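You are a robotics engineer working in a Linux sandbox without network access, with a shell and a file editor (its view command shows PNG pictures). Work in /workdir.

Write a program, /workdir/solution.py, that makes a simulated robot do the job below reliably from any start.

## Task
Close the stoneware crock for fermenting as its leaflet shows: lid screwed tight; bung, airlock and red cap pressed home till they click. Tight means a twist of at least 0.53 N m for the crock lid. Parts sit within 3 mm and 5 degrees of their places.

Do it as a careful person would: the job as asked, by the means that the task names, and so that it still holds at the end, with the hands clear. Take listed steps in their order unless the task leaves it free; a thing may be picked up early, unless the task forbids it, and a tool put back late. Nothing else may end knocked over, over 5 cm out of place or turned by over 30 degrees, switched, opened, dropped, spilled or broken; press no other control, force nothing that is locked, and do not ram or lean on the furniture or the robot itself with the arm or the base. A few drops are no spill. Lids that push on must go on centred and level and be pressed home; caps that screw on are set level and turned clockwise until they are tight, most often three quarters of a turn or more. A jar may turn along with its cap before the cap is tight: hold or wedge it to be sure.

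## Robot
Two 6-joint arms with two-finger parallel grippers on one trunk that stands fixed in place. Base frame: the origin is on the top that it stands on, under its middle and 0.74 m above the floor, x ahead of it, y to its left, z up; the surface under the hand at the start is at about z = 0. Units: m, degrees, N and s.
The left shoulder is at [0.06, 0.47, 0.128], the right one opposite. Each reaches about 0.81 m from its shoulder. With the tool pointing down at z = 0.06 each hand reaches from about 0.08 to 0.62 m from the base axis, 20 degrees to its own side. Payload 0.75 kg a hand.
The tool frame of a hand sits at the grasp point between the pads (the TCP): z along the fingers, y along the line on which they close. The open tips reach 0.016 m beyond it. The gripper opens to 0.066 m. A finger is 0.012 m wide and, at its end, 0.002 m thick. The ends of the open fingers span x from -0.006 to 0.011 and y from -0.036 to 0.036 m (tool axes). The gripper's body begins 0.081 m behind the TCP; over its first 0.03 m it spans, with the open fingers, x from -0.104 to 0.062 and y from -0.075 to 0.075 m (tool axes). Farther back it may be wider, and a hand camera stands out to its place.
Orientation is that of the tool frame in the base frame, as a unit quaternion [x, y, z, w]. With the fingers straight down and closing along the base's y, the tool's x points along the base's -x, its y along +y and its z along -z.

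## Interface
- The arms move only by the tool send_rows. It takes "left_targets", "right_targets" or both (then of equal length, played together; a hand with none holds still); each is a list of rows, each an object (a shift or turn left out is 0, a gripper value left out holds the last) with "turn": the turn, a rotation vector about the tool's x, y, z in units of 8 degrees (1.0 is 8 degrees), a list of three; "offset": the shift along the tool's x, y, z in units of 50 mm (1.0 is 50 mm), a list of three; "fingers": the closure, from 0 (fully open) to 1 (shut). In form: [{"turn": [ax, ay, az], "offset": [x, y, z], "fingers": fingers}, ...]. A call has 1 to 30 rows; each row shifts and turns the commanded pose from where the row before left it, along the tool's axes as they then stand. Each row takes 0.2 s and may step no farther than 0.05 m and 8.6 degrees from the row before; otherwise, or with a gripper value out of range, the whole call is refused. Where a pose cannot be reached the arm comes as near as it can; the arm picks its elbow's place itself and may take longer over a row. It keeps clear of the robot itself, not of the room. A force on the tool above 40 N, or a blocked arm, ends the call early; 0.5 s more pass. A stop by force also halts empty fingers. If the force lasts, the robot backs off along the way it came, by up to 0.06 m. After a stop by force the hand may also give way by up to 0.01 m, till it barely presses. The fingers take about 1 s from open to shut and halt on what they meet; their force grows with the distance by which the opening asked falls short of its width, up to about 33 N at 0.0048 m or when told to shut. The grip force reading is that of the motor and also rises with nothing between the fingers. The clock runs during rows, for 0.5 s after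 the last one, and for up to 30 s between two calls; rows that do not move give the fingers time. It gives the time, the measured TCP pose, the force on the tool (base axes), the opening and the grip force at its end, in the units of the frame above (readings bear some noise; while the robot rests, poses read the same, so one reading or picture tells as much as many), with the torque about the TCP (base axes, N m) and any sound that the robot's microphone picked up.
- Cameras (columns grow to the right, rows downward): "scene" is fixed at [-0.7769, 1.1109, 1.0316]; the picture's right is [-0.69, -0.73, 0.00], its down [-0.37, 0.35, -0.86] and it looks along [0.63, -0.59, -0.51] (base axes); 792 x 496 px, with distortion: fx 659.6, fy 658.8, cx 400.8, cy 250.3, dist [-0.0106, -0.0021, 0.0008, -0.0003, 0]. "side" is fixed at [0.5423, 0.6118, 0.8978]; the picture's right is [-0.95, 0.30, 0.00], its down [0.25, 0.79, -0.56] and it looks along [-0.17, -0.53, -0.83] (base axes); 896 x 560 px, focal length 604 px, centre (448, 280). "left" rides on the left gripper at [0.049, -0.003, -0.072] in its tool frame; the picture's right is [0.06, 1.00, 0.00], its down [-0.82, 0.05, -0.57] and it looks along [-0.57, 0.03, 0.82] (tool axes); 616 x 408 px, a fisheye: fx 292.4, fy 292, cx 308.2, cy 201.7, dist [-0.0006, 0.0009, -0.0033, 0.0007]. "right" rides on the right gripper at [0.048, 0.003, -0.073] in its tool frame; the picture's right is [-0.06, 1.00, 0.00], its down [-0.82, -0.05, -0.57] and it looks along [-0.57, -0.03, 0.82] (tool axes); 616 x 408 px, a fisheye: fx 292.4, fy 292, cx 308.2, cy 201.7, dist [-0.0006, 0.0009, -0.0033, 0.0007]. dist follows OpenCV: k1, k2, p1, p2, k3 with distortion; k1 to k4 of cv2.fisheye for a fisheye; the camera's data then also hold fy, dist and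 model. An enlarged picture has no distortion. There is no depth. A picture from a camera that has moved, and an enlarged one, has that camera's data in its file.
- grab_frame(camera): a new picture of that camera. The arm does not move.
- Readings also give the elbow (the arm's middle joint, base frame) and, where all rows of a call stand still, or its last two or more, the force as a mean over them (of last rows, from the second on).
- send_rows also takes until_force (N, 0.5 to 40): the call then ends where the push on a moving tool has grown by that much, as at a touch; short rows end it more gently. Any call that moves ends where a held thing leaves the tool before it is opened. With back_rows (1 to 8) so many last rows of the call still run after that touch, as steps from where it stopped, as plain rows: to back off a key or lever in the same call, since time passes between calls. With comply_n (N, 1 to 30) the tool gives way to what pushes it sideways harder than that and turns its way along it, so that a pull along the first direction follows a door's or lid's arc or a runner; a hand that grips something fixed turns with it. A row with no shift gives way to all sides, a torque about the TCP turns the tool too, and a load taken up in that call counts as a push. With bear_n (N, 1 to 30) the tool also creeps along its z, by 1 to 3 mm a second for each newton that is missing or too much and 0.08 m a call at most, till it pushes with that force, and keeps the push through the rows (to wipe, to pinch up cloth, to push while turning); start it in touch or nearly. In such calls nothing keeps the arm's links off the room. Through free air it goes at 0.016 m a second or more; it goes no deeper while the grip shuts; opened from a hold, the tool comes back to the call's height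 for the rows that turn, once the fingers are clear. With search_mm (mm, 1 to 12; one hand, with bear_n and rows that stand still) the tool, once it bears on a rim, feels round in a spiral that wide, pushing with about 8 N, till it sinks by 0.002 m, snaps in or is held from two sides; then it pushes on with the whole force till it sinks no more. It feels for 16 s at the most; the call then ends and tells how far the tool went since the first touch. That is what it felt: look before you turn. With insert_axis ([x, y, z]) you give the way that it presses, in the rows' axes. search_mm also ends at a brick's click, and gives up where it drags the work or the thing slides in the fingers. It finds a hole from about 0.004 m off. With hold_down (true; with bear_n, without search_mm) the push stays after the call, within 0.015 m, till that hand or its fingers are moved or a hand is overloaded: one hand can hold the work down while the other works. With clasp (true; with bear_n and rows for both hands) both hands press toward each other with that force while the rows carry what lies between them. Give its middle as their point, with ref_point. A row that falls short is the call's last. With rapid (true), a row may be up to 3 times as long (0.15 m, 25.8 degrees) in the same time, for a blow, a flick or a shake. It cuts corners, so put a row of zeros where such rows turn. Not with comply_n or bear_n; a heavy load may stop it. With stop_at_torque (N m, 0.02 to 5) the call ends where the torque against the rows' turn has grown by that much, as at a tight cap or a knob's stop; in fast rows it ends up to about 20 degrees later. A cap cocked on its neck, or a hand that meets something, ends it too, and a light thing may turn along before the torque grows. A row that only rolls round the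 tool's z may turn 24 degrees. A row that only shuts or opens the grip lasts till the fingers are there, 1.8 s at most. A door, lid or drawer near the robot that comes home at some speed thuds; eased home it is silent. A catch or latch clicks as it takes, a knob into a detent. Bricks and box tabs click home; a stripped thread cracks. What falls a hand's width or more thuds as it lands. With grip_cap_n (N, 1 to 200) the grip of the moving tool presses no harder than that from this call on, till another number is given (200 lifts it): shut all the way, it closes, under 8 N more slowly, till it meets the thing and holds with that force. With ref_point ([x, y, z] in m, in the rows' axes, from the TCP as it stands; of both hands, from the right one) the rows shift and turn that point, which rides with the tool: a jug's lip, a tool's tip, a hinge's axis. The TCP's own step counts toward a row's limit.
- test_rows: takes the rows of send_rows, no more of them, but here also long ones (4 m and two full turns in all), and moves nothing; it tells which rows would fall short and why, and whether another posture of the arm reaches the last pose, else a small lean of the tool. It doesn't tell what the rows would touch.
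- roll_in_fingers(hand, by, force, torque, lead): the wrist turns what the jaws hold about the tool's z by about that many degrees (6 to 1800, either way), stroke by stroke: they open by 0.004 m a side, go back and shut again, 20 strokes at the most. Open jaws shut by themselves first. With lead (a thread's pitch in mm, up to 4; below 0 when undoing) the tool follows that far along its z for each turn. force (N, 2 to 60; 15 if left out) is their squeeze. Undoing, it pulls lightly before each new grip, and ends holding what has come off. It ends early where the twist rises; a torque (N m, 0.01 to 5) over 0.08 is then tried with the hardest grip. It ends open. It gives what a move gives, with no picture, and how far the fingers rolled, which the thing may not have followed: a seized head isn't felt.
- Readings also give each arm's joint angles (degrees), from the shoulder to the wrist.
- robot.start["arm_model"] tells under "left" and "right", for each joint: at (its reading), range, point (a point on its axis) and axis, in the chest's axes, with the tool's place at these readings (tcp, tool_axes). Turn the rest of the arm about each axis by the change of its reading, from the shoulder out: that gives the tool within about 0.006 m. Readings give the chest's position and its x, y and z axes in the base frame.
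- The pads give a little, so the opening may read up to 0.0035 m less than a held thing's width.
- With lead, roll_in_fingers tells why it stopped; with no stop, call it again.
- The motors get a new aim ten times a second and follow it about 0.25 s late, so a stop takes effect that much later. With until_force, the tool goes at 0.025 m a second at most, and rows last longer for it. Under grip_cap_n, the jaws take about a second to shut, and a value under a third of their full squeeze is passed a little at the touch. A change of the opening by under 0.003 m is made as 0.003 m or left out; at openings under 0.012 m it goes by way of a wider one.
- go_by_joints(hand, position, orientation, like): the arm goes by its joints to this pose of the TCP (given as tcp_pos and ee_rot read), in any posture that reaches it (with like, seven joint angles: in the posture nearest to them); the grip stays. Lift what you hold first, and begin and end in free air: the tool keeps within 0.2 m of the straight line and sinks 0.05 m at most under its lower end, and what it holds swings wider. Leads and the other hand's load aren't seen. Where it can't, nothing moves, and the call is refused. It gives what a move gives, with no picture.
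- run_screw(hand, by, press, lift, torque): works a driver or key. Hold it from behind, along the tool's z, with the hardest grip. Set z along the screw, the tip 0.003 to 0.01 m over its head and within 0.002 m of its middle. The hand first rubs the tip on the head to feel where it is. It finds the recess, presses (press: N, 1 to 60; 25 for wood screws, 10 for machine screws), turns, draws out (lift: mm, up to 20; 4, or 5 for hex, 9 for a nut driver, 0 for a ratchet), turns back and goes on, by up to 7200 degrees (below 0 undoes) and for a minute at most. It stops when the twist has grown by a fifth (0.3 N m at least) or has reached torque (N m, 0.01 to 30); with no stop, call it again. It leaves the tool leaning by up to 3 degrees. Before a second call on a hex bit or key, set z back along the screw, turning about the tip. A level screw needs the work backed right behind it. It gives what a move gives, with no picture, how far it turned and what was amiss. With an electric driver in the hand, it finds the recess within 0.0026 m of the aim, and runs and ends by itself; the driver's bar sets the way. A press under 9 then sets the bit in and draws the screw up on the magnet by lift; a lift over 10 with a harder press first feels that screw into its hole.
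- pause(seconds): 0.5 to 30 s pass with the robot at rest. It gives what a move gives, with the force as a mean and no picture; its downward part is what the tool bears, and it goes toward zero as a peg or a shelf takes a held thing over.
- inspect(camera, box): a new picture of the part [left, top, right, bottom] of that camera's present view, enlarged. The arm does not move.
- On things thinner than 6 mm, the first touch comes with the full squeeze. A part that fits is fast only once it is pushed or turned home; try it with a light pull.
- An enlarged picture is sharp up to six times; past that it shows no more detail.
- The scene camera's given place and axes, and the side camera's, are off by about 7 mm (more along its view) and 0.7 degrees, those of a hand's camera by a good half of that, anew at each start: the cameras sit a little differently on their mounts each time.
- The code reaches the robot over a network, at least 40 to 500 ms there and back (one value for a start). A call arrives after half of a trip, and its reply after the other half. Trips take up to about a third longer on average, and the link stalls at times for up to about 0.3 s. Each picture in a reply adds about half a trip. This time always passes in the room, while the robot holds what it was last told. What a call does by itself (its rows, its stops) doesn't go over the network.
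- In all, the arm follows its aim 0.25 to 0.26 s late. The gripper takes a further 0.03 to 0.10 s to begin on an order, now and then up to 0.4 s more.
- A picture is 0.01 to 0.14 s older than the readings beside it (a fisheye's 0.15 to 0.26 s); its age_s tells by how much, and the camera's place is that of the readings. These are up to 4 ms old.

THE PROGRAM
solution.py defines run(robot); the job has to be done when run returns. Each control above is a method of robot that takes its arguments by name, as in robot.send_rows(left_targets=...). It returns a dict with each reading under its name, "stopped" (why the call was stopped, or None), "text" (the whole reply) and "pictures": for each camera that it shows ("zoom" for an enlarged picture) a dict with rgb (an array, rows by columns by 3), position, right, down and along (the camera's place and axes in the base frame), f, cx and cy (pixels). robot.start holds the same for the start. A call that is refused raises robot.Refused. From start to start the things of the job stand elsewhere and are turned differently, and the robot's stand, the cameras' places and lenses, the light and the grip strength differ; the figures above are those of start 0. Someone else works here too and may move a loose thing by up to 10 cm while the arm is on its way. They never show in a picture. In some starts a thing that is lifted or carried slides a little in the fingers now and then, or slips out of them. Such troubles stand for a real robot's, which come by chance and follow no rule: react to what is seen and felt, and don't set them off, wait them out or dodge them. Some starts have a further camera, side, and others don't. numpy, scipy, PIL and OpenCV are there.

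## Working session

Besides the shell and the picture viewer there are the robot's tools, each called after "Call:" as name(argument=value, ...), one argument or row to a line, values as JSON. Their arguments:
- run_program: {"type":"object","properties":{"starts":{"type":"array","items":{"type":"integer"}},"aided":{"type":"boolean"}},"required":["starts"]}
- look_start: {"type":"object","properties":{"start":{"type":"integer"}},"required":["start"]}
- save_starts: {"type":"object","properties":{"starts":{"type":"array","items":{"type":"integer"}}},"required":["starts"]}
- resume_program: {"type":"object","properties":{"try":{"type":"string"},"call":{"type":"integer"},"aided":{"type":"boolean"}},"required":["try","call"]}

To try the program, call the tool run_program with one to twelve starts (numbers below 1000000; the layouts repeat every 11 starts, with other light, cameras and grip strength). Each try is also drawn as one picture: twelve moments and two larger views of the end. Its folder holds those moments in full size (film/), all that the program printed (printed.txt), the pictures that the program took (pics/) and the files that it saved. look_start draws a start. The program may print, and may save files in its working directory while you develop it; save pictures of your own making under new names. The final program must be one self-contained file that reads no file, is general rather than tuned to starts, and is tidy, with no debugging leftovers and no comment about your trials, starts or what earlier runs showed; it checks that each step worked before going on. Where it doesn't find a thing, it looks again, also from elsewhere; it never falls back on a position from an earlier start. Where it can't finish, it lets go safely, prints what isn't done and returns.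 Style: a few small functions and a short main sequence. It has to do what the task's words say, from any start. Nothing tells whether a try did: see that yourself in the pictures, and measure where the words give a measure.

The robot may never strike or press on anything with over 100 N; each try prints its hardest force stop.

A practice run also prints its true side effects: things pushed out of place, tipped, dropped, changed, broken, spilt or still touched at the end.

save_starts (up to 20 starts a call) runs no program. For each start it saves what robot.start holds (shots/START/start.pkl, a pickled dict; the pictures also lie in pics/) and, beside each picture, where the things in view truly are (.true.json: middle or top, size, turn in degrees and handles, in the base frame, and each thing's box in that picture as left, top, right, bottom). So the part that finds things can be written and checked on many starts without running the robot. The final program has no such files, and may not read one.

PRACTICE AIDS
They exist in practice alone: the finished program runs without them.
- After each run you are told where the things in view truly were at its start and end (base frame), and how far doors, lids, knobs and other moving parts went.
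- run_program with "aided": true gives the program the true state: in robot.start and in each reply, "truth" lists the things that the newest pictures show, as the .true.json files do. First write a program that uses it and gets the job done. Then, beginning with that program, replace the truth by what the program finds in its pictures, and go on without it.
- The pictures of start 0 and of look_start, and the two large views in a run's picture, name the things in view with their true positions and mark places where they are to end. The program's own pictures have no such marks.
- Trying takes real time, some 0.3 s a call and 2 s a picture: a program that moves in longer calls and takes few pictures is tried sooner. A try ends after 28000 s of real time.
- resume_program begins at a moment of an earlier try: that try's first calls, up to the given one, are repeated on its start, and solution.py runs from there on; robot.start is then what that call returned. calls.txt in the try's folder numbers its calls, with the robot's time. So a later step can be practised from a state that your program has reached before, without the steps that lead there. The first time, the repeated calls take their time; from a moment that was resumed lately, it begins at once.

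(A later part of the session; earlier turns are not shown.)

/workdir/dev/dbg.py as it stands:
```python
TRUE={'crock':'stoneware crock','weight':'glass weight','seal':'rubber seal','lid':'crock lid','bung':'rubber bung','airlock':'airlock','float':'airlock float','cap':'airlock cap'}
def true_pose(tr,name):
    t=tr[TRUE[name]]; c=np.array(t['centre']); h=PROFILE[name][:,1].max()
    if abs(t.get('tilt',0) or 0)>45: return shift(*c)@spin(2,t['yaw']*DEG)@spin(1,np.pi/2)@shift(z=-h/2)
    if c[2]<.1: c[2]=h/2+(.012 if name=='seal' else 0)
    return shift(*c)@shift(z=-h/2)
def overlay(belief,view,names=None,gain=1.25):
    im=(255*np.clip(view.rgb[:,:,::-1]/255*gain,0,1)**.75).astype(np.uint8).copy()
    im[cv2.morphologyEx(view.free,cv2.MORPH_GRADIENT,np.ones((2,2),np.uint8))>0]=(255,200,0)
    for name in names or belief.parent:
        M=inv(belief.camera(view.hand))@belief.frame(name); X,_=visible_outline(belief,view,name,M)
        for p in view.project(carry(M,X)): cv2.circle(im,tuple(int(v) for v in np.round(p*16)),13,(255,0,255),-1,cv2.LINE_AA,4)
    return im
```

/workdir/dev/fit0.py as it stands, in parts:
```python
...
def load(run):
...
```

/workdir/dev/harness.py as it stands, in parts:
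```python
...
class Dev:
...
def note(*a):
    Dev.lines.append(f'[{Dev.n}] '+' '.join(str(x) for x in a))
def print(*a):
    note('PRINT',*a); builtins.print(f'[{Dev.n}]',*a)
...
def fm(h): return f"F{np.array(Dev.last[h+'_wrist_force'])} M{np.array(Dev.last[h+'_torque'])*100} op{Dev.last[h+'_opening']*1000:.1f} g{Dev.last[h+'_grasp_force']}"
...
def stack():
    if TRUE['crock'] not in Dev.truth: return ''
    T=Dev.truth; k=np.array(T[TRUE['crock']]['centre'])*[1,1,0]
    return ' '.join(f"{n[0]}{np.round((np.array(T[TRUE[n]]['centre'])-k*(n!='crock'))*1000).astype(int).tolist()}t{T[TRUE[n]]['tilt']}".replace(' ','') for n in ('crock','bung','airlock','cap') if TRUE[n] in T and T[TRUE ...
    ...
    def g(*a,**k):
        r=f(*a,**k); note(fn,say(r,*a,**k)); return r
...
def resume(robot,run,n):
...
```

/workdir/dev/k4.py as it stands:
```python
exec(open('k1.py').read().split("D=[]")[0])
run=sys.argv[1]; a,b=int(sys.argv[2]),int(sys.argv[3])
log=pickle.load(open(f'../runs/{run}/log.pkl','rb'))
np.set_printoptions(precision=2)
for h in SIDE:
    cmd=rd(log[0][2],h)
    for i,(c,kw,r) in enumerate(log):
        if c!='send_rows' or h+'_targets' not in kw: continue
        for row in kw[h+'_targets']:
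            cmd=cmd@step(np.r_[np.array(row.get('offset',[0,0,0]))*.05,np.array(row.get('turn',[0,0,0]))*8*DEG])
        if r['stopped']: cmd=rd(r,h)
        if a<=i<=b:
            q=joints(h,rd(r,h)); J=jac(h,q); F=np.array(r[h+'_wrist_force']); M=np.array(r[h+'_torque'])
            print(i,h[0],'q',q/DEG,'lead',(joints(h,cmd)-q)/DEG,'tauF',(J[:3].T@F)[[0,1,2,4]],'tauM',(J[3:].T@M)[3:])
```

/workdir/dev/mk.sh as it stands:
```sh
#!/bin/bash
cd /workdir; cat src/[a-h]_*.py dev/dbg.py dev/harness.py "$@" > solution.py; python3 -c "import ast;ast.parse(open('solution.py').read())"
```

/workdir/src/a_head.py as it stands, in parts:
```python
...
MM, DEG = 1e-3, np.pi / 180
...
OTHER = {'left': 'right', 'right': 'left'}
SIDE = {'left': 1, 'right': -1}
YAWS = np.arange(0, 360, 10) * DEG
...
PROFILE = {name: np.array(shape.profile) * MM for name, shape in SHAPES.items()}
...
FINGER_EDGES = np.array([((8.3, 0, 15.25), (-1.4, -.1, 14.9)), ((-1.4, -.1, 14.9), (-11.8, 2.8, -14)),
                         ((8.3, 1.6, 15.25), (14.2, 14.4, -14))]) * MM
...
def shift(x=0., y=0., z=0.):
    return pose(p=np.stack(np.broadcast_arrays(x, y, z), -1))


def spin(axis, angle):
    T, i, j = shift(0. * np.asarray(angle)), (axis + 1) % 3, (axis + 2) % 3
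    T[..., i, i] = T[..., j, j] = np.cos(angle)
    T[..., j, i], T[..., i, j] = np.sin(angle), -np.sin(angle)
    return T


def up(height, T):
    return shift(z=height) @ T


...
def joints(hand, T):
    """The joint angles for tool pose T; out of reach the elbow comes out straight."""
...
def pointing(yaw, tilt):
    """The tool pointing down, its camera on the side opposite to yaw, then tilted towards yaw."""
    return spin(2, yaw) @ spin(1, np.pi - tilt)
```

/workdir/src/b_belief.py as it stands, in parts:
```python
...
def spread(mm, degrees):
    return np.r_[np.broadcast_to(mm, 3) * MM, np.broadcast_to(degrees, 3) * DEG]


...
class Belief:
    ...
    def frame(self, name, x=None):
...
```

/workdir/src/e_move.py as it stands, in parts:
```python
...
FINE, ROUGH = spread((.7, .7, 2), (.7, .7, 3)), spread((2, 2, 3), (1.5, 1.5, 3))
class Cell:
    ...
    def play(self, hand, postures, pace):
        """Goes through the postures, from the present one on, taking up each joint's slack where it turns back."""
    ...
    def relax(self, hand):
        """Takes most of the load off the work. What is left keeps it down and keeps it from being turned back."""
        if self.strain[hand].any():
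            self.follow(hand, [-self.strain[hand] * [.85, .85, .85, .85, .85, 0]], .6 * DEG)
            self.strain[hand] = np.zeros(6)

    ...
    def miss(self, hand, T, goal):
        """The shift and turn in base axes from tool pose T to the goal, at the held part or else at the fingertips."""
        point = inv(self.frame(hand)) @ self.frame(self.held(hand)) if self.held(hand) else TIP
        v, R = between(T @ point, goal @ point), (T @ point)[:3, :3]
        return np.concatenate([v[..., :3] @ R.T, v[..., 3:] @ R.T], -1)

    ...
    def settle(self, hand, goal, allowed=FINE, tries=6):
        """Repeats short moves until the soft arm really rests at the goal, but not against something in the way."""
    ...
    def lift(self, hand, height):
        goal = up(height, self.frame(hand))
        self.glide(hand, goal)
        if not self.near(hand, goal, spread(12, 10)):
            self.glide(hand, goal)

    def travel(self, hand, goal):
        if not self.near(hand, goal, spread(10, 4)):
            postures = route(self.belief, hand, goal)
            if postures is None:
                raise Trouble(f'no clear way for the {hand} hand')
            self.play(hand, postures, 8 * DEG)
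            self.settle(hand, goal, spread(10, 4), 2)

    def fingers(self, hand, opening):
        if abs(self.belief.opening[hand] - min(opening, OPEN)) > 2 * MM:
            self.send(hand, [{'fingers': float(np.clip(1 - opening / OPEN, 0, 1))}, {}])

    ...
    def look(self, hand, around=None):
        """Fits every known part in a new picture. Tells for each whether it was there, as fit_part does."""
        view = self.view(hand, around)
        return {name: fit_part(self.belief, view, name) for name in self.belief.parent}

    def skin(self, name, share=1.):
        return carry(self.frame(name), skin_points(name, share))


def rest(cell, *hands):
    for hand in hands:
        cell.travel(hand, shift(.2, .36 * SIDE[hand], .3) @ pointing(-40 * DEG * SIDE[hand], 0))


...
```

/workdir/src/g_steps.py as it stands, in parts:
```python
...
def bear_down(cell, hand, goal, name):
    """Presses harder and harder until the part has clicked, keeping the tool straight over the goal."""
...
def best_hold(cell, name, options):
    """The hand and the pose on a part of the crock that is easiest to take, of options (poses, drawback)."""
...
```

```bash
cd /workdir; cat > dev/nt.sh <<'EOF'
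#!/bin/bash
# nt.sh RUN a b [exclude]
awk -F'[][]' -v a=$2 -v b=$3 '$2>=a && $2<=b' /workdir/runs/$1/notes.txt | grep -vE "${4:-search|look }" | sed 's/  */ /g; s/\[ /[/g; s/ op[0-9.]* g[0-9.]*//; s/\. / /g; s/\.\]/]/g' | cut -c1-${5:-190}
EOF
chmod +x dev/nt.sh; dev/nt.sh 025_start13 440 577
```

```text
[442] lower bel[0.5 0.3 260 ] tilt[0.1 -0.4] | true cap[0 0 260] t1 y6 F[3.2 8 4.5] M[-22 16 0]
[443] push 2 off[0.2 -0.3 1.4 0.6 0.1 -0.2] F[3.5 7.7 4.7] M[-5 8 1] c[316,52,81]t0 b[0,0,191]t0 a[0,0,222]t0 c[0,0,258]t1
[444] relax [0.1 0.8 -0.3 -0.1 0.8 -0.2] F[0.8 2.2 -0.2] M[12 -1 2] c[316,52,81]t0 b[0,0,191]t0 a[0,0,222]t0 c[0,-1,258]t1
[446] let_go cap[0 0 257] t0 y5 crock[316 52 81] t0 y-103 F[-4.5 -10.1 -6.7] M[16 -11 -4]
[449] seated True bel[0.5 -0 256.5] tilt[0.7 0.4] | true cap[0 0 257] t0 y5
[461] push 2 off[-0.4 0.3 -0.2 0.3 -0.1 -0 ] F[4.9 -10.5 8.2] M[22 11 1] c[316,52,81]t0 b[0,0,191]t0 a[0,0,222]t0 c[0,0,257]t0
[462] push 4 off[-0.1 0.3 -0.2 -0 0 -0 ] F[2.1 -4.5 7.3] M[-11 2 -2] c[316,52,81]t0 b[0,0,191]t0 a[0,0,222]t0 c[0,0,257]t0
[463] push 4 off[-0 0.6 -0.4 -0 0 -0 ] F[3.3 -7.7 13 ] M[3 -6 4] c[316,52,81]t0 b[0,0,191]t0 a[0,0,222]t0 c[0,0,257]t0
[464] heard: snap, pop
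[464] push 4 off[-0.6 1.1 -0.9 0.2 0.4 -0.1] F[4.2 -7.5 17.7] M[-3 9 -4] c[316,52,81]t0 b[0,0,191]t0 a[-1,0,222]t0 c[-1,0,256]t0
[465] push 4 off[-0.6 1 -0.1 0.2 0.1 -0.2] F[-1 1.3 13.7] M[-19 -8 1] c[316,52,81]t0 b[0,0,191]t0 a[-1,0,222]t0 c[-1,0,256]t0
[466] push 4 off[-0.5 0.9 -0.1 0.3 0.1 0.1] F[-2.5 4.6 16.9] M[-11 -4 -5] c[316,52,81]t0 b[0,0,191]t0 a[-1,0,222]t0 c[-1,0,256]t0
[467] push 4 off[-0.3 0.6 -0.1 0.1 0.1 0 ] F[-0.3 0.1 30 ] M[14 1 3] c[316,52,81]t0 b[0,0,191]t0 a[0,0,222]t0 c[0,0,256]t0
[468] push 3 off[-0.3 0.6 -0.2 0.3 0 0 ] F[-0.5 -3 38.7] M[32 27 2] c[316,52,81]t0 b[0,0,191]t0 a[0,0,222]t0 c[0,0,256]t0
[469] relax [-0 5.2 1.9 -0.3 0.5 -0.4] F[5.3 -9.6 9 ] M[17 0 2] c[316,52,81]t0 b[0,0,191]t0 a[-1,0,222]t0 c[-1,0,256]t0
[474] PRINT Trouble: the airlock is not where it was.
[486] push 2 off[-1.4 -0.5 -0.4 -0.2 -0.1 -0 ] F[5.8 -10.5 7.5] M[21 11 1] c[316,52,81]t0 b[0,0,191]t0 a[-1,0,222]t0 c[-1,1,256]t0
[487] push 4 off[0.2 1.6 0.1 -0.1 0 -0.1] F[2.6 -5.6 6.2] M[-21 -4 -4] c[316,52,81]t0 b[0,0,191]t1 a[-1,1,222]t1 c[-1,2,256]t1
[488] push 4 off[0.1 1.7 0 0 -0.1 0.1] F[1.1 -3.3 8.3] M[-16 1 2] c[316,52,81]t0 b[0,0,191]t1 a[-1,1,222]t1 c[-1,2,256]t2
[489] push 4 off[-1.5 3.1 0.4 0.6 0.1 0.2] F[-4.4 6.6 5.6] M[-14 -14 -3] c[316,52,81]t0 b[0,0,192]t3 a[-1,2,223]t3 c[-2,3,257]t3
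[490] push 4 off[-1.6 0.5 -0.2 0.1 0.2 0.1] F[-0.7 1.2 17 ] M[23 10 -1] c[316,52,81]t0 b[0,0,192]t2 a[-1,0,223]t2 c[-2,1,257]t2
[491] push 4 off[-1.5 -0 -0.3 -0.1 0.2 0.1] F[-2.7 3 20 ] M[9 13 3] c[316,52,81]t0 b[0,0,192]t2 a[-1,0,223]t2 c[-2,0,257]t2
[492] push 4 off[-0.2 -0.2 -0.6 0.1 0.1 0 ] F[-3 3.4 21.7] M[16 18 2] c[316,52,81]t0 b[-1,0,191]t0 a[-1,0,222]t0 c[-1,0,256]t0
[493] push 4 off[-0.1 -0.3 -0.1 0.1 0.1 -0.1] F[-5.4 6 24.4] M[-19 -15 3] c[316,52,81]t0 b[-1,0,191]t0 a[-1,0,222]t0 c[-1,0,256]t0
[494] push 4 off[-0.3 -0.2 -0.1 0.1 0.2 -0.1] F[-4.7 7.8 28.4] M[-13 0 1] c[316,52,81]t0 b[-1,0,191]t0 a[-1,0,222]t0 c[-1,0,256]t0
[495] stopped: stopped in row 2 (left hand): the force on the tool passed its limit at 42 N (the readings are from after the stop); the commanded pose is now the measured one
[495] PRINT Trouble: stopped in row 2 (left hand): the force on the tool passed its limit at 42 N (the readings are from after the stop); the commanded pose is now the measured one.
[509] push 2 off[0.1 1.1 -0.2 0.1 -0.1 0.4] F[4.1 -7.7 5.7] M[18 15 2] c[316,52,81]t0 b[-1,0,191]t0 a[-1,0,222]t0 c[-1,0,256]t0
[510] push 4 off[-0.1 0.1 -0.2 -0 -0.1 -0.1] F[3.9 -5.1 7.4] M[-11 3 -3] c[316,52,81]t0 b[-1,0,191]t0 a[-1,0,222]t0 c[-1,0,256]t0
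[511] push 4 off[-0.8 1.3 0.1 0.2 0.1 -0.2] F[-1 2.3 6.1] M[-21 -16 -5] c[316,52,81]t0 b[-1,0,191]t1 a[-1,1,222]t1 c[-1,1,256]t1
[512] push 4 off[-1 1.3 -0.1 0.2 0.2 -0.1] F[1.7 -4.9 15 ] M[17 4 2] c[316,52,81]t0 b[-1,0,191]t1 a[-1,1,222]t1 c[-1,1,256]t1
[513] push 4 off[-0.6 1.1 -0.1 0 0.3 0.3] F[0.4 -2.6 18 ] M[13 14 2] c[316,52,81]t0 b[-1,0,191]t1 a[-1,1,222]t1 c[-1,1,256]t1
[514] push 4 off[-0.5 0.8 -0.1 0.1 0.1 -0.1] F[-2.5 4.1 17.8] M[-11 -11 3] c[316,52,81]t0 b[-1,1,191]t0 a[-1,1,222]t0 c[-1,1,256]t1
[515] push 4 off[-0.4 0.5 -0.2 0 0.1 -0 ] F[-5 8.3 19.4] M[-22 -9 -9] c[316,52,81]t0 b[-1,1,191]t0 a[-1,1,222]t0 c[-1,1,256]t0
[516] push 4 off[-0.2 0.4 -0.1 0.1 0.1 0 ] F[-3.5 5.9 29.3] M[0 8 1] c[316,52,81]t0 b[-1,0,191]t0 a[-1,1,222]t0 c[-1,1,256]t0
[517] push 4 off[-0.2 0.2 -0.2 0 0.1 -0 ] F[-1.1 2.9 39.9] M[20 18 6] c[316,52,81]t0 b[-1,0,191]t0 a[-1,0,222]t0 c[-1,1,256]t0
[518] stopped: stopped in row 1 (left hand): the force on the tool passed its limit at 40 N (the readings are from after the stop); the commanded pose is now the measured one
[518] PRINT Trouble: stopped in row 1 (left hand): the force on the tool passed its limit at 40 N (the readings are from after the stop); the commanded pose is now the measured one.
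[530] push 2 off[0.7 0.3 -0.1 -0 0.1 -0.2] F[5.4 -7.8 6.2] M[3 3 0] c[316,52,81]t0 b[-1,0,191]t0 a[-1,0,222]t0 c[-1,0,256]t0
[531] push 4 off[-0.3 0.6 0 -0.1 -0.2 0 ] F[4.9 -8.1 9.6] M[-13 -2 0] c[316,52,81]t0 b[-1,0,191]t1 a[-1,1,222]t1 c[-1,1,256]t1
[532] push 4 off[-0.8 1.3 -0 0 0 0.1] F[1.2 -0.7 9.2] M[-17 -19 -1] c[316,52,81]t0 b[-1,0,191]t1 a[-1,1,222]t1 c[-2,2,256]t1
[533] push 4 off[-0.9 1.7 -0 0.1 0.1 0 ] F[-1.4 3.9 9.5] M[-25 -6 -1] c[316,52,81]t0 b[-1,0,191]t2 a[-1,1,222]t2 c[-2,2,256]t2
[534] push 4 off[-1.2 2.2 -0.2 0.3 0.1 0.1] F[-3.2 6.3 11.7] M[-26 -9 1] c[316,52,81]t0 b[-1,0,191]t2 a[-1,1,222]t2 c[-2,2,256]t2
[535] push 4 off[-0.1 0.2 -0.3 0.4 0.2 0.1] F[-3.1 7.6 13.9] M[-24 -10 -2] c[316,52,81]t0 b[-1,1,191]t0 a[-1,1,222]t0 c[-1,1,256]t0
[536] push 4 off[0.1 -0.1 -0.1 0.2 0.2 -0 ] F[-1.1 1.5 25.6] M[29 8 2] c[316,52,81]t0 b[-1,0,191]t0 a[-1,1,222]t0 c[-1,1,256]t0
[537] stopped: stopped in row 3 (left hand): the force on the tool passed its limit at 40 N (the readings are from after the stop); the commanded pose is now the measured one
[537] PRINT Trouble: stopped in row 3 (left hand): the force on the tool passed its limit at 40 N (the readings are from after the stop); the commanded pose is now the measured one.
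[550] push 2 off[-1 -0.4 0.3 0.2 0 -0.1] F[5.5 -9.6 7.3] M[22 7 7] c[316,52,81]t0 b[-1,0,191]t0 a[-1,0,222]t0 c[-1,0,256]t0
[551] push 4 off[-0.2 0.3 -0.2 -0.2 0.2 0 ] F[2.2 -5.6 6.6] M[-4 -9 2] c[316,52,81]t0 b[-1,0,191]t0 a[-1,0,222]t0 c[-1,0,256]t0
[552] push 4 off[-0.2 0.5 -0.1 -0 0 -0 ] F[3.6 -7.1 13 ] M[3 6 -5] c[316,52,81]t0 b[-1,0,191]t0 a[-1,0,222]t0 c[-1,1,256]t0
[553] push 4 off[-0.3 0.6 -0.1 0 -0 -0 ] F[0 -1.3 13.1] M[-19 -16 1] c[316,52,81]t0 b[-1,0,191]t0 a[-1,1,222]t0 c[-1,1,256]t0
[554] push 4 off[-0.7 1.1 -0.1 0.3 0.1 -0.1] F[-2.5 4.6 13.1] M[-24 -5 -3] c[316,52,81]t0 b[-1,0,191]t1 a[-1,1,222]t1 c[-1,2,256]t1
[555] push 4 off[-0.6 1 -0.1 0.4 0.1 0.2] F[-4.4 6.4 14.3] M[-21 -14 5] c[316,52,81]t0 b[-1,1,191]t1 a[-1,1,222]t1 c[-1,1,256]t1
[556] push 4 off[-0 0.3 -0.3 0.1 0.1 0.2] F[0.5 -2.2 31.9] M[30 8 4] c[316,52,81]t0 b[-1,1,191]t0 a[-1,1,222]t0 c[-1,1,256]t0
[557] push 1 off[0.2 0 -0.1 -0 0 0.1] F[1 -1.8 36.9] M[33 12 4] c[316,52,81]t0 b[-1,0,191]t0 a[-1,0,222]t0 c[-1,0,256]t0
[558] relax [0.1 5 1.8 -0.4 0.8 0.5] F[4.1 -5 9.3] M[17 1 0] c[316,52,81]t0 b[-1,0,191]t0 a[-1,0,222]t0 c[-1,0,256]t0
[569] grasp airlock miss[0.4 0.4 0.4 -0.3 0.1 -0.4] F[-0.1 1.6 3.8] M[12 -9 -4]
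[570] push 4 off[0.1 -0 -0.1 -0.1 0.1 0.2] F[2.4 0.1 8.6] M[16 8 -8] c[316,52,81]t0 b[-1,0,191]t0 a[-1,0,222]t0 c[-1,0,256]t0
[571] push 4 off[0.1 -0 0 -0.2 0.2 0.1] F[-3.5 5.2 11.7] M[-1 -3 12] c[316,52,81]t0 b[-1,0,191]t0 a[-1,0,222]t0 c[-1,0,256]t0
[572] push 4 off[0.2 -0.1 -0.1 -0.2 0.2 0.2] F[-1.3 3.4 18.6] M[-2 -9 -7] c[316,52,81]t0 b[-1,0,191]t0 a[-1,0,222]t0 c[-1,0,256]t0
[573] heard: snap
[573] push 4 off[0.4 -0.3 0.1 -0.1 0.3 0.2] F[-3.7 4.3 19.8] M[-42 1 12] c[316,52,81]t0 b[0,0,191]t0 a[0,0,222]t0 c[0,0,256]t0
[574] relax [-0.2 2.6 0.6 3.4 0.1 -0.1] F[-2.3 3.2 6.8] M[2 -23 3] c[316,52,81]t0 b[0,0,191]t0 a[0,0,222]t0 c[0,0,256]t0
[576] let_go airlock[0 0 222] t0 y-140 crock[316 52 81] t0 y-103 F[0.6 -1.5 -6 ] M[-13 -10 17]
[577] PRINT The crock is closed.
```

```bash
cd /workdir; f() { dev/nt.sh $1 $2 $3 | sed 's/c\[[0-9]*,[-0-9]*,81\]t0 //'; }; f 025_start12 443 452; echo; f 025_start14 430 437; echo; f 025_start11 492 499; echo; f 025_start16 432 440; echo; f 025_start17 538 546
```

```text
[443] align bel[-0.4 -0.3 272.1] tilt[-0.2 -1.4] | true cap[-1 -1 273] t2 y-72 F[4.6 7 2.3] M[-2 6 -1]
[449] lower bel[-0.3 -0.8 259.7] tilt[-0.2 -1.5] | true cap[0 -1 261] t2 y-73 F[4.8 10.2 5.8] M[-28 9 0]
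[450] heard: pop
[450] push 2 off[-0.9 -4.3 4.4 0.2 0.3 0.1] F[-4 -10.2 -6 ] M[26 -6 1] b[0,0,193]t4 a[0,-2,224]t4 c[-1,-5,261]t1
[451] relax [0.3 1.3 -0.3 -0.5 -0.2 0.3] F[2.8 5.8 2.9] M[-3 8 -1] b[0,0,193]t4 a[0,-2,224]t4 c[-1,-5,261]t1

[430] align bel[1.1 0.5 272 ] tilt[0 -1.7] | true cap[-1 0 273] t2 y-23 F[0.9 2.2 -1.1] M[15 -17 -1]
[436] lower bel[1.8 0.9 261.5] tilt[0.1 -1.6] | true cap[0 0 262] t2 y-24 F[2.1 4.8 1.6] M[11 -12 3]
[437] heard: pop
[437] push 2 off[-1 -5 5.7 0.2 -0.2 0.2] F[-2.6 -7.5 -3.7] M[9 -1 2] b[0,0,193]t4 a[0,-2,224]t4 c[-1,-5,262]t1
[437] PRINT Trouble: the cap does not go down.

[497] lower bel[1.9 -0.7 261.5] tilt[-0.5 -0.5] | true cap[0 0 262] t1 y100 F[5.7 8.6 3.1] M[5 -2 1]
[498] heard: pop
[498] push 2 off[-1.2 -1.9 2.5 0.1 0.1 0.1] F[0.4 0.8 -0.4] M[13 -21 0] b[0,0,193]t2 a[-1,0,224]t2 c[-2,-1,259]t0
[499] relax [0.1 0.9 -0.1 -0.2 0 0.2] F[5.7 10.7 6.1] M[-12 1 0] b[0,0,192]t1 a[-1,0,224]t1 c[-2,-1,259]t0

[433] lower bel[-1.4 0.9 237.2] tilt[-1 -0.5] | true airlock[-2 1 238] t1 y-139 F[7.1 9.9 2.6] M[-21 10 -8]
[434] push 2 off[0.1 -0.9 11.7 1.2 -0.2 -0.4] F[3.5 4.1 0.4] M[22 -17 0] b[0,0,191]t0 a[-1,-1,235]t1
[435] push 4 off[-1.1 -2.1 -3.2 -0.1 -0 0 ] F[-0.1 -1.7 1.9] M[36 -31 11] b[0,0,191]t0 a[-2,-1,232]t3
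[436] push 4 off[-0.7 -2 -8.2 -0.9 0.7 -0.3] F[-0.1 -3.5 4.5] M[11 -13 3] b[0,0,191]t0 a[-1,0,223]t2
[437] heard: snap
[437] push 4 off[-0.1 -1 -1.1 -0.7 0.6 -0.4] F[1.7 0.9 17.4] M[-17 25 -1] b[0,0,191]t0 a[0,0,222]t1
[438] heard: pop
[438] relax [0.1 3.3 1 0.3 0.1 -0.5] F[3.1 5.2 2.9] M[-8 12 -2] b[0,0,191]t1 a[-1,0,223]t1
[439] heard: snap
[440] let_go airlock[0 0 222] t0 y-141 crock[403 5 81] t0 y-118 F[-3.3 -2.5 -4.4] M[12 -16 5]

[541] push 2 off[-0.1 0.5 0 -0.1 0.1 0.1] F[8.6 9.9 7 ] M[-14 17 1] b[0,0,191]t0 a[0,-1,222]t0 c[0,-1,257]t0
[542] push 4 off[-0.1 -0.6 -0.2 0 -0.1 0.1] F[2.8 2.9 4.7] M[18 -17 2] b[0,-1,191]t0 a[0,-1,222]t0 c[0,-1,257]t0
[543] push 4 off[-0.2 -0.9 -0.2 -0 -0 0.1] F[4.6 6.1 9.8] M[29 -11 -1] b[0,0,191]t0 a[0,0,222]t0 c[0,0,257]t1
[544] heard: snap, pop
[544] push 4 off[-2.3 -2.4 -1 -0.5 0.5 -0.2] F[-4.5 -2.8 7.5] M[19 -21 -3] b[0,0,191]t2 a[-1,0,222]t2 c[-2,-1,256]t2
[545] heard: snap
[545] push 4 off[-1.1 -1.9 -0.5 -0.6 0.3 -0.2] F[-3.5 -3.9 15.8] M[1 14 4] b[0,0,191]t0 a[0,0,222]t0 c[0,0,256]t0
[546] relax [-0 4 1 0.3 0.4 -0.2] F[3.3 5.2 4 ] M[7 -12 -4] b[0,0,191]t0 a[0,0,222]t0 c[0,0,256]t0
```

```bash
cd /workdir/dev; python3 k4.py 025_start12 444 451 | sed 's/  */ /g' | cut -c1-200; python3 - <<'EOF'
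import pickle,numpy as np
np.set_printoptions(suppress=True,precision=2,linewidth=160)
log=pickle.load(open('/workdir/runs/025_start12/log.pkl','rb'))
for i in range(447,452):
    c,kw,r=log[i]
    for h in ('left','right'):
        for row in kw.get(h+'_targets',[]): print(i,h,np.array(row.get('offset',[0,0,0]))*50,np.array(row.get('turn',[0,0,0]))*8)
    print('   ',np.array(r['right_tcp_pos'])*1000,r['right_joint angles'],r['t'])
EOF
```

```text
444 r q [64.63 15.28 64.34 4.33 70.1 -5.83] lead [-0.26 -1.89 0.86 0.29 -0.45 0.24] tauF [-0.15 -0.88 -3.57 -2.69] tauM [0.03 0.27 0.02]
445 r q [64.68 15.2 64.41 3.9 70.27 -5.4 ] lead [-0.31 -1.8 0.92 0.38 -0.62 0.2 ] tauF [ 0.03 0.59 -0.68 -0.86] tauM [ 0.06 -0.16 0.03]
446 r q [64.55 15.14 65.31 4.03 69.51 -5.5 ] lead [-0.18 -1.74 1.07 0.25 -0.86 -0.1 ] tauF [ 0.44 -0.86 -3.61 -2.7 ] tauM [0.03 0.27 0.02]
447 r q [64.52 15.05 65.73 4.12 68.86 -5.48] lead [-0.14 -1.64 0.91 0.55 -0.59 -0.43] tauF [-0.05 -1.24 -3.83 -2.7 ] tauM [-0.01 0.3 0.01]
448 r q [64.64 15.09 66.37 4.02 68.42 -5.75] lead [-0.26 -1.67 1.09 0.85 -0.68 -0.67] tauF [-0.03 -0.76 -3.21 -2.38] tauM [0.01 0.21 0.03]
449 r q [64.65 14.93 66.8 4.13 68.1 -5.78] lead [-0.26 -1.51 0.76 0.74 -0.35 -0.21] tauF [-0.13 -1.45 -3.76 -2.53] tauM [-0.04 0.29 0. ]
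450 r q [64.75 15.05 66.02 3.37 69.99 -4.28] lead [ 0.03 -0.23 0.42 0.22 -0.53 0.14] tauF [-0.27 1.57 3.76 2.49] tauM [ 0.06 -0.26 0. ]
451 r q [64.74 14.99 66.11 3.53 69.93 -3.88] lead [-0.22 -1.25 0.62 0.51 -0.33 -0.27] tauF [-0.1 -0.59 -1.96 -1.41] tauM [0.06 0.06 0.04]
447 right [0.02 1.14 1.33] [-0.34 -0.14 -0.15]
447 right [0 0 0] [0 0 0]
    [277.1  16.7 278.3] [64.6, 15.2, 0.0, 65.5, 4.0, 69.0, -5.5] 768.6
448 right [2.64 0.52 4.04] [-0.2   0.29 -0.37]
448 right [0 0 0] [0 0 0]
    [276.4  17.  274.3] [64.6, 15.1, 0.0, 66.3, 4.0, 68.4, -5.8] 769.6
449 right [0.54 0.01 0.48] [-0.01  0.1   0.44]
449 right [0 0 0] [0 0 0]
    [275.9  16.8 273.4] [64.6, 15.1, 0.0, 66.5, 4.1, 68.3, -5.8] 770.7
450 right [ 0.91 -0.17  1.95] [0.2  0.53 0.26]
450 right [ 0.9  -0.17  1.94] [0.2  0.53 0.26]
450 right [ 0.88 -0.17  1.94] [0.21 0.53 0.26]
450 right [ 0.87 -0.17  1.93] [0.21 0.52 0.26]
450 right [0 0 0] [0 0 0]
    [275.6  12.9 274.2] [64.7, 15.1, 0.0, 66.0, 3.4, 70.0, -4.5] 772.3
451 right [-0.23 -0.19 -4.39] [-0.13 -0.34  0.16]
451 right [-0.22 -0.17 -4.39] [-0.13 -0.34  0.16]
451 right [0 0 0] [0 0 0]
    [275.1  12.9 274.3] [64.7, 15.1, 0.0, 66.0, 3.6, 70.1, -4.0] 773.5
```

```bash
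cd /workdir; grep -n "seated.*cap" runs/025_start1[367]/notes.txt | cut -c1-100; sed -n 449,456p runs/025_start13/calls.txt; cat > dev/e15.py <<'EOF'
def press_cap(cell,want):
    options = []
    for tilt in np.arange(-60, 61, 5) * DEG:
        corner = shift(*FINGER_EDGES[0, int(tilt < 0)] * [1, 0, 1]) if tilt else shift(3.4*MM,0,15.2*MM)
        H = spin(2, YAWS) @ shift(z=PROFILE['cap'][:, 1].max()) @ pointing(0, tilt) @ inv(corner)
        options.append((H, 3 * abs(abs(tilt) - want * DEG)))
    hand, hold = best_hold(cell, 'cap', options)
    note('press',hand,np.degrees(np.arcsin(-hold[2,0])),joints(hand,cell.frame('cap')@hold)/DEG)
    rest(cell, OTHER[hand])
    cell.fingers(hand, 0)
    cell.travel(hand, up(.03, cell.frame('cap') @ hold))
    for height in (12 * MM, 6 * MM):
        cell.look(hand, cell.skin('cap'))
        cell.settle(hand, up(height, cell.frame('cap') @ hold), ROUGH, 3)
    cell.play(hand, joints(hand, np.array([cell.frame(hand), up(cell.miss(hand,cell.frame(hand),cell.frame('cap')@hold)[2]-MM,cell.frame(hand))])), DEG)
    note('touch',cell.miss(hand,cell.frame('cap')@hold,cell.frame(hand))/spread(1,1),fm(hand),stack())
    bear_down(cell, hand, cell.frame(hand), 'cap')
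    cell.relax(hand)
    cell.lift(hand, .04)
def main(robot):
    cell=resume(robot,RUN,CALL)
    rest(cell,*SIDE); press_cap(cell,WANT)
    for l in Dev.lines:
        if 'look' not in l: builtins.print(' '.join(l.split()).replace('. ',' ').replace('[ ','[')[:170])
EOF
echo "RUN,CALL,WANT='025_start13',449,60" > /tmp/p.py; dev/mk.sh dev/e15.py /tmp/p.py
```

```text
runs/025_start13/notes.txt:211:[449] seated True bel[  0.5  -0.  256.5] tilt[0.7 0.4] | true cap[  0
runs/025_start16/notes.txt:240:[542] seated True bel[  0.    0.2 255.2] tilt[ 0.7 -0.1] | true cap[ 
runs/025_start17/notes.txt:230:[528] seated True bel[  0.4  -0.7 256.4] tilt[0.5 0.1] | true cap[  0
449 820.4 s inspect
450 825.5 s send_rows
451 831.1 s send_rows
452 833.2 s send_rows
453 837.8 s send_rows
454 839.1 s pause
455 839.4 s inspect
456 841.6 s send_rows
```

Call:
resume_program(
  try="025_start13",
  call=449,
  aided=true,
)

```text
start 13: the program ran to its end; ended at 853 s after 15 calls; force stops 0; side effects: none; picture: runs/026_start13/film.png
truly, at the start (base frame, m): stoneware crock middle [0.316, 0.052, 0.081], turned -101.0 degrees; glass weight middle [0.133, -0.003, 0.017], turned -94.0 degrees; rubber seal middle [0.392, 0.226, 0.015], turned -95.0 degrees; airlock float middle [0.269, 0.236, 0.015], turned 114.0 degrees; crock lid middle [0.492, -0.2, 0.022], turned 113.0 degrees; rubber bung middle [0.203, -0.095, 0.013], turned -107.0 degrees; airlock middle [0.378, -0.389, 0.017], turned -93.0 degrees; airlock cap middle [0.19, -0.307, 0.006], turned 90.0 degrees; airlock holder middle [0.25, -0.18, 0.013], turned -90.0 degrees; seal rest middle [0.392, 0.226, 0.006], turned -95.0 degrees; fermenting crock leaflet middle [0.578, 0.346, 0.133],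 turned -90.0 degrees; light switch rocker middle [0.683, 0.15, 0.453], turned to 7.0 degrees (shut -7.0, open 7.0)
truly, at the end (base frame, m): stoneware crock middle [0.316, 0.052, 0.081], turned -103.0 degrees; glass weight middle [0.315, 0.052, 0.139], turned -95.0 degrees; rubber seal middle [0.316, 0.052, 0.161], turned -110.0 degrees; airlock float middle [0.315, 0.051, 0.228], turned 133.0 degrees; crock lid middle [0.316, 0.052, 0.17], turned 159.0 degrees; rubber bung middle [0.316, 0.052, 0.191], turned -89.0 degrees; airlock middle [0.316, 0.052, 0.222], turned -140.0 degrees; airlock cap middle [0.316, 0.052, 0.256], turned 5.0 degrees; seal rest middle [0.389, 0.227, 0.006], turned -96.0 degrees; airlock holder middle [0.25, -0.18, 0.013], turned -90.0 degrees; light switch rocker middle [0.683, 0.15, 0.453], turned to 7.0 degrees (shut -7.0, open 7.0); fermenting crock leaflet middle [0.578, 0.346, 0.133], turned -90.0 degrees
truly, parts that move: light switch rocker turns from -7 (shut) to 7 (open) degrees: 7 at the start, 7 to 7 on the way, 7 at the end
[451] press right 59.999999999999986 [49.8 18.4 75.2 55.5 54.4 -70.7]
[460] touch [-1.2 0.5 1.3 0 0.5 1.5] F[3.4 2.7 4.1] M[-12 8 19.] op0.0 g22.7 c[316,52,81]t0 b[0,0,191]t0 a[0,0,222]t0 c[0,0,257]t0
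[461] push 4 off[0.2 0.4 -0.3 0.2 -0.1 0.1] F[0.8 0.2 7.6] M[6 3 0.] op0.0 g21.9 c[316,52,81]t0 b[0,0,191]t0 a[0,0,222]t0 c[0,0,257]t0
[462] heard: snap
[462] push 4 off[0.2 0.1 -1.3 -0 0.2 -0.1] F[-0.7 -1 12 ] M[21 -4 -13.] op0.0 g22.4 c[316,52,81]t0 b[0,0,191]t0 a[0,0,222]t0 c[-1,0,256]t0
[463] relax [0.1 1.4 0.5 -1.5 0.5 0.5] F[-4.6 -5.2 0.9] M[7 -5 -16.] op0.0 g21.7 c[316,52,81]t0 b[0,0,191]t0 a[0,0,222]t0 c[0,0,256]t0
```

```bash
cd /workdir; sed -i 's/    rest(cell,\*SIDE); press_cap(cell,WANT)/    rest(cell,*SIDE); press_cap(cell,WANT); Dev.lines=Dev.lines[:12]/' dev/e15.py; echo "RUN,CALL,WANT='025_start13',449,15" > /tmp/p.py; dev/mk.sh dev/e15.py /tmp/p.py
```

```text
(no output)
```

Call:
resume_program(
  try="025_start13",
  call=449,
  aided=true,
)

```text
start 13: the program ran to its end; ended at 862 s after 21 calls; force stops 0; side effects: none; picture: runs/027_start13/film.png
truly, at the start (base frame, m): stoneware crock middle [0.316, 0.052, 0.081], turned -101.0 degrees; glass weight middle [0.133, -0.003, 0.017], turned -94.0 degrees; rubber seal middle [0.392, 0.226, 0.015], turned -95.0 degrees; airlock float middle [0.269, 0.236, 0.015], turned 114.0 degrees; crock lid middle [0.492, -0.2, 0.022], turned 113.0 degrees; rubber bung middle [0.203, -0.095, 0.013], turned -107.0 degrees; airlock middle [0.378, -0.389, 0.017], turned -93.0 degrees; airlock cap middle [0.19, -0.307, 0.006], turned 90.0 degrees; airlock holder middle [0.25, -0.18, 0.013], turned -90.0 degrees; seal rest middle [0.392, 0.226, 0.006], turned -95.0 degrees; fermenting crock leaflet middle [0.578, 0.346, 0.133], turned -90.0 degrees; light switch rocker middle [0.683, 0.15, 0.453], turned to 7.0 degrees (shut -7.0, open 7.0)
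truly, at the end (base frame, m): stoneware crock middle [0.316, 0.052, 0.081], turned -103.0 degrees; airlock float middle [0.316, 0.051, 0.228], turned 133.0 degrees; crock lid middle [0.316, 0.052, 0.17], turned 159.0 degrees; rubber bung middle [0.316, 0.052, 0.191], turned -89.0 degrees; airlock middle [0.316, 0.052, 0.222], turned -140.0 degrees; airlock cap middle [0.316, 0.052, 0.256], turned 5.0 degrees; airlock holder middle [0.25, -0.18, 0.013], turned -90.0 degrees; seal rest middle [0.389, 0.227, 0.006], turned -96.0 degrees; lemon quarter middle [0.171, -0.625, 0.019], turned -38.0 degrees; lemon quarter middle [0.074, -0.62, 0.019], turned -55.0 degrees; light switch rocker middle [0.683, 0.15, 0.453], turned to 7.0 degrees (shut -7.0, open 7.0); lemon board middle [0.12, -0.655, 0.005], turned -90.0 degrees; lemon quarter middle [0.164, -0.7, 0.019], turned -63.0 degrees
truly, parts that move: light switch rocker turns from -7 (shut) to 7 (open) degrees: 7 at the start, 7 to 7 on the way, 7 at the end
[451] press left 25.000000000000004 [-57.6 10.1 70.9 -1.4 74.5 2.4]
[461] touch [0.3 0.1 0.5 -0.4 0.2 -0.5] F[6.3 -9.9 7.1] M[26 8 4.] op0.0 g24.8 c[316,52,81]t0 b[0,0,191]t0 a[0,0,222]t0 c[0,0,257]t0
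[462] push 4 off[-0.2 0.5 -0.6 -0.1 -0.1 0 ] F[4.5 -6.6 6.1] M[-4 7 1.] op0.0 g25.1 c[316,52,81]t0 b[0,0,191]t0 a[0,0,222]t0 c[0,0,257]t0
[463] push 4 off[-0.9 1.3 -0.1 0.1 0.2 -0 ] F[0.4 -1.4 3.7] M[-20 -19 6.] op0.0 g24.9 c[316,52,81]t0 b[0,0,191]t0 a[-1,0,222]t0 c[-1,1,257]t1
[464] heard: snap, pop
[464] push 4 off[-1.1 1.6 -1.1 0.3 0.2 -0.1] F[4.4 -7.6 14.1] M[15 19 -1.] op0.0 g24.7 c[316,52,81]t0 b[0,0,191]t1 a[-1,0,222]t1 c[-1,1,256]t1
[465] push 4 off[-0.8 1.5 -0.2 0.3 0.1 0.2] F[-2.5 3.7 10.4] M[-13 1 -5.] op0.0 g24.8 c[316,52,81]t0 b[-1,0,191]t0 a[-1,0,222]t0 c[-1,1,256]t1
[466] push 4 off[-0.6 1 -0.2 0.3 0.1 0.2] F[-6.2 8.6 11.7] M[-15 -9 6.] op0.0 g24.7 c[316,52,81]t0 b[0,0,191]t0 a[0,0,222]t0 c[0,0,256]t0
[467] push 4 off[-0.4 0.7 -0.1 0.2 0.1 -0.3] F[-5.5 8.5 20.7] M[-4 -7 6.] op0.0 g25.0 c[316,52,81]t0 b[0,0,191]t0 a[0,0,222]t0 c[0,0,256]t0
[468] push 4 off[-0.3 0.5 -0.1 0.1 0.1 0.2] F[-2.8 2.7 33.9] M[27 17 -4.] op0.0 g24.7 c[316,52,81]t0 b[0,0,191]t0 a[0,0,222]t0 c[0,0,256]t0
```

```bash
cd /workdir; for r in 025_start16 025_start11; do grep -E "turn_lid|grasp lid" runs/$r/notes.txt | sed 's/  */ /g; s/\[ /[/g; s/ op[0-9.]* g[0-9.]*//; s/\. / /g; s/\.\]/]/g' | cut -c1-130; done; dev/nt.sh 025_start16 155 185 'look' 150; echo; dev/nt.sh 025_start17 53 75 'look' 150; for r in runs/025*; do grep -A1 "heard: snap" $r/notes.txt | grep push | sed 's/.*F\[//; s/\].*//' | awk '{printf "%s ", $3}'; echo; done
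```

```text
[161] grasp lid miss[0.5 -1.1 0.5 0.1 -0.2 0.6] F[-2 -3.4 3.2] M[28 -16 22]
[186] grasp lid miss[-0.7 0.3 0.3 0.2 0 -0.6] F[-3.1 -0.5 4.1] M[-2 -36 -19]
[230] grasp lid miss[0.2 0.1 -0.5 -0.1 0.2 -1.3] F[5.2 -9.7 1.4] M[0 1 1]
[232] turn_lid 59 False lid[0 0 175] t0 y-3 crock[413 10 81] t0 y-107 F[0.2 1.2 3.8] M[-15 -39 19]
[245] grasp lid miss[0.4 -0 0.1 0.1 0.3 -1 ] F[7.2 -8.8 -0.4] M[-4 0 -1]
[247] turn_lid 60 False lid[0 0 174] t0 y-63 crock[411 9 81] t0 y-109 F[-1.1 -0.1 1.8] M[-15 -60 17]
[260] grasp lid miss[0.4 0.3 -0.6 -0 0.3 -0.6] F[8.4 -14.7 3.8] M[28 13 11]
[262] turn_lid 60 False lid[0 1 173] t0 y-122 crock[408 7 81] t0 y-112 F[-0.6 -0.7 4.3] M[-22 -39 14]
[277] grasp lid miss[-0.2 0.7 0.9 -0.3 0.1 -1.6] F[3.9 -5.1 0 ] M[-1 -2 0]
[279] turn_lid 59 False lid[0 0 172] t0 y179 crock[408 7 81] t0 y-112 F[6.4 -6.4 8.9] M[8 -29 6]
[292] grasp lid miss[0.4 0.1 0.4 0.2 0.2 -0.8] F[5.9 -9.6 0.4] M[4 1 2]
[294] turn_lid 59 False lid[0 0 171] t0 y127 crock[408 7 81] t0 y-112 F[0.1 1 5.1] M[-9 -36 19]
[307] grasp lid miss[0.5 -0.2 0.6 -0.7 0.1 -1.6] F[9.5 -16.9 2.1] M[31 10 10]
[309] turn_lid 60 False lid[-1 1 171] t0 y68 crock[404 5 81] t0 y-118 F[2 -3.6 4.3] M[0 -41 18]
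[322] grasp lid miss[-0 0.2 1 -1.1 -0.1 -0.5] F[7.3 -13.3 2.3] M[49 0 18]
[324] turn_lid 46 True lid[0 0 170] t0 y25 crock[403 5 81] t0 y-118 F[3.1 -3.4 9.1] M[23 24 -33]
[326] turn_lid 1 False lid[0 0 170] t0 y25 crock[403 5 81] t0 y-118 F[-2.1 1.9 23 ] M[-11 -34 33]
[327] turn_lid 2 False lid[0 0 170] t0 y25 crock[403 5 81] t0 y-118 F[-4 4.8 21 ] M[-10 -65 57]
[328] turn_lid 1 False lid[0 0 170] t0 y25 crock[403 5 81] t0 y-118 F[-4.1 2.8 19.2] M[-13 -72 78]
[155] grasp lid miss[-1.4 1.1 0.1 0.3 -0.2 0.1] F[-3.4 -1.6 3.6] M[-7 -21 2]
[199] grasp lid miss[0.2 0.9 1.2 0.5 -0.4 -0.6] F[4.7 6.6 0.8] M[-6 7 2]
[201] turn_lid 60 False lid[0 0 174] t0 y-101 crock[384 -9 81] t0 y117 F[0 -1 4.6] M[79 4 22]
[214] grasp lid miss[0.3 1 1 0.3 0.2 0.6] F[7 8.2 -0.7] M[-11 46 17]
[216] turn_lid 60 False lid[0 0 174] t0 y-163 crock[385 -11 81] t0 y114 F[0.2 -2.8 1.5] M[89 33 22]
[228] grasp lid miss[-0.2 -0.5 -1.6 0.1 -0.4 -0.5] F[2.8 5.4 -0.2] M[19 -4 2]
[230] turn_lid 60 False lid[0 0 173] t0 y138 crock[385 -12 81] t0 y114 F[0 -2.3 2 ] M[91 6 20]
[246] grasp lid miss[-0.2 -1 1.7 1.1 -0.4 -2.7] F[1.6 2.5 6 ] M[-13 -50 -7]
[248] turn_lid 61 False lid[0 0 172] t0 y78 crock[385 -12 81] t0 y114 F[-2.9 -4.3 14.6] M[79 17 25]
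[261] grasp lid miss[0.4 0.8 0.9 0.2 0 0 ] F[3.2 5.7 -0.4] M[20 4 9]
[263] turn_lid 60 False lid[0 0 171] t0 y17 crock[386 -13 81] t0 y113 F[0 -2.2 2.2] M[85 18 25]
[276] grasp lid miss[0 0.2 0.2 -0.3 0.1 -0.4] F[0.6 2.5 -3.6] M[31 -26 -9]
[278] turn_lid 60 False lid[0 0 170] t0 y-43 crock[386 -14 81] t0 y112 F[3.5 5.9 5.8] M[56 37 15]
[292] grasp lid miss[-0.4 -0.7 1.1 0.8 -0.4 -1.4] F[1.3 1.5 10 ] M[-36 -7 -4]
[294] turn_lid 30 True lid[0 0 170] t0 y-69 crock[386 -14 81] t0 y112 F[1.4 3.6 5.2] M[-45 -28 -57]
[296] turn_lid 1 False lid[0 0 170] t0 y-69 crock[386 -14 81] t0 y112 F[4.8 3.7 28.3] M[34 78 51]
[297] turn_lid 2 False lid[0 0 170] t0 y-70 crock[386 -14 81] t0 y112 F[0.6 -0.5 28.3] M[64 59 82]
[298] turn_lid 1 False lid[0 0 170] t0 y-70 crock[386 -14 81] t0 y112 F[0.6 -2.7 26.7] M[52 36 77]
[161] grasp lid miss[0.5 -1.1 0.5 0.1 -0.2 0.6] F[-2 -3.4 3.2] M[28 -16 22]
[164] take bel[30.2 -186.2 65.8] tilt[0.5 0.7] | true lid[29 -188 66] t1 y78 F[0.8 0.5 -6.3] M[13 -10 7]
[165] stopped: stopped in row 4 (right hand): the held thing left the tool; the commanded pose is now the measured one
[165] PRINT Trouble: stopped in row 4 (right hand): the held thing left the tool; the commanded pose is now the measured one.
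[174] search lid right wide 0.65 share 0.76 at [463.3 -201.3 23 ] axis [-0 0 1] off [-1.7 2.7 1 ] axis.true 1.0
[175] search lid right zoom 0.72 share 0.83 at [463.1 -201 23 ] axis [-0 -0 1] off [-1.9 3 1 ] axis.true 1.0
[176] plan_grip ===== lid right tilt 30 worth 0.69

[57] grasp weight miss[1.4 1.4 1.4 -1.9 0.4 -1.2] F[-0.3 -1.7 0.4] M[25 -4 0]
[58] stopped: stopped in row 5 (right hand): the held thing left the tool; the commanded pose is now the measured one
[58] PRINT Trouble: stopped in row 5 (right hand): the held thing left the tool; the commanded pose is now the measured one.
[65] search weight left wide 0.78 share 0.94 at [273.1 97 14 ] axis [-0 0.1 1 ] off [-1.9 -0 -3 ] axis.true 1.0
[66] search weight left zoom 0.81 share 0.92 at [273.5 96.6 15.5] axis [-0 0 1] off [-1.5 -0.4 -1.5] axis.true 1.0
[67] plan_grip ===== weight right tilt 20 worth 1.00
27.7 15.6 10.8 23.6 
21.3 14. 9.2 21. 
29.6 18.8 17.7 19.8 
29.5 17.1 12.5 22.2 
16.9 17.4 7.4 24.6 
24.9 17.9 7.5 15.8 
```

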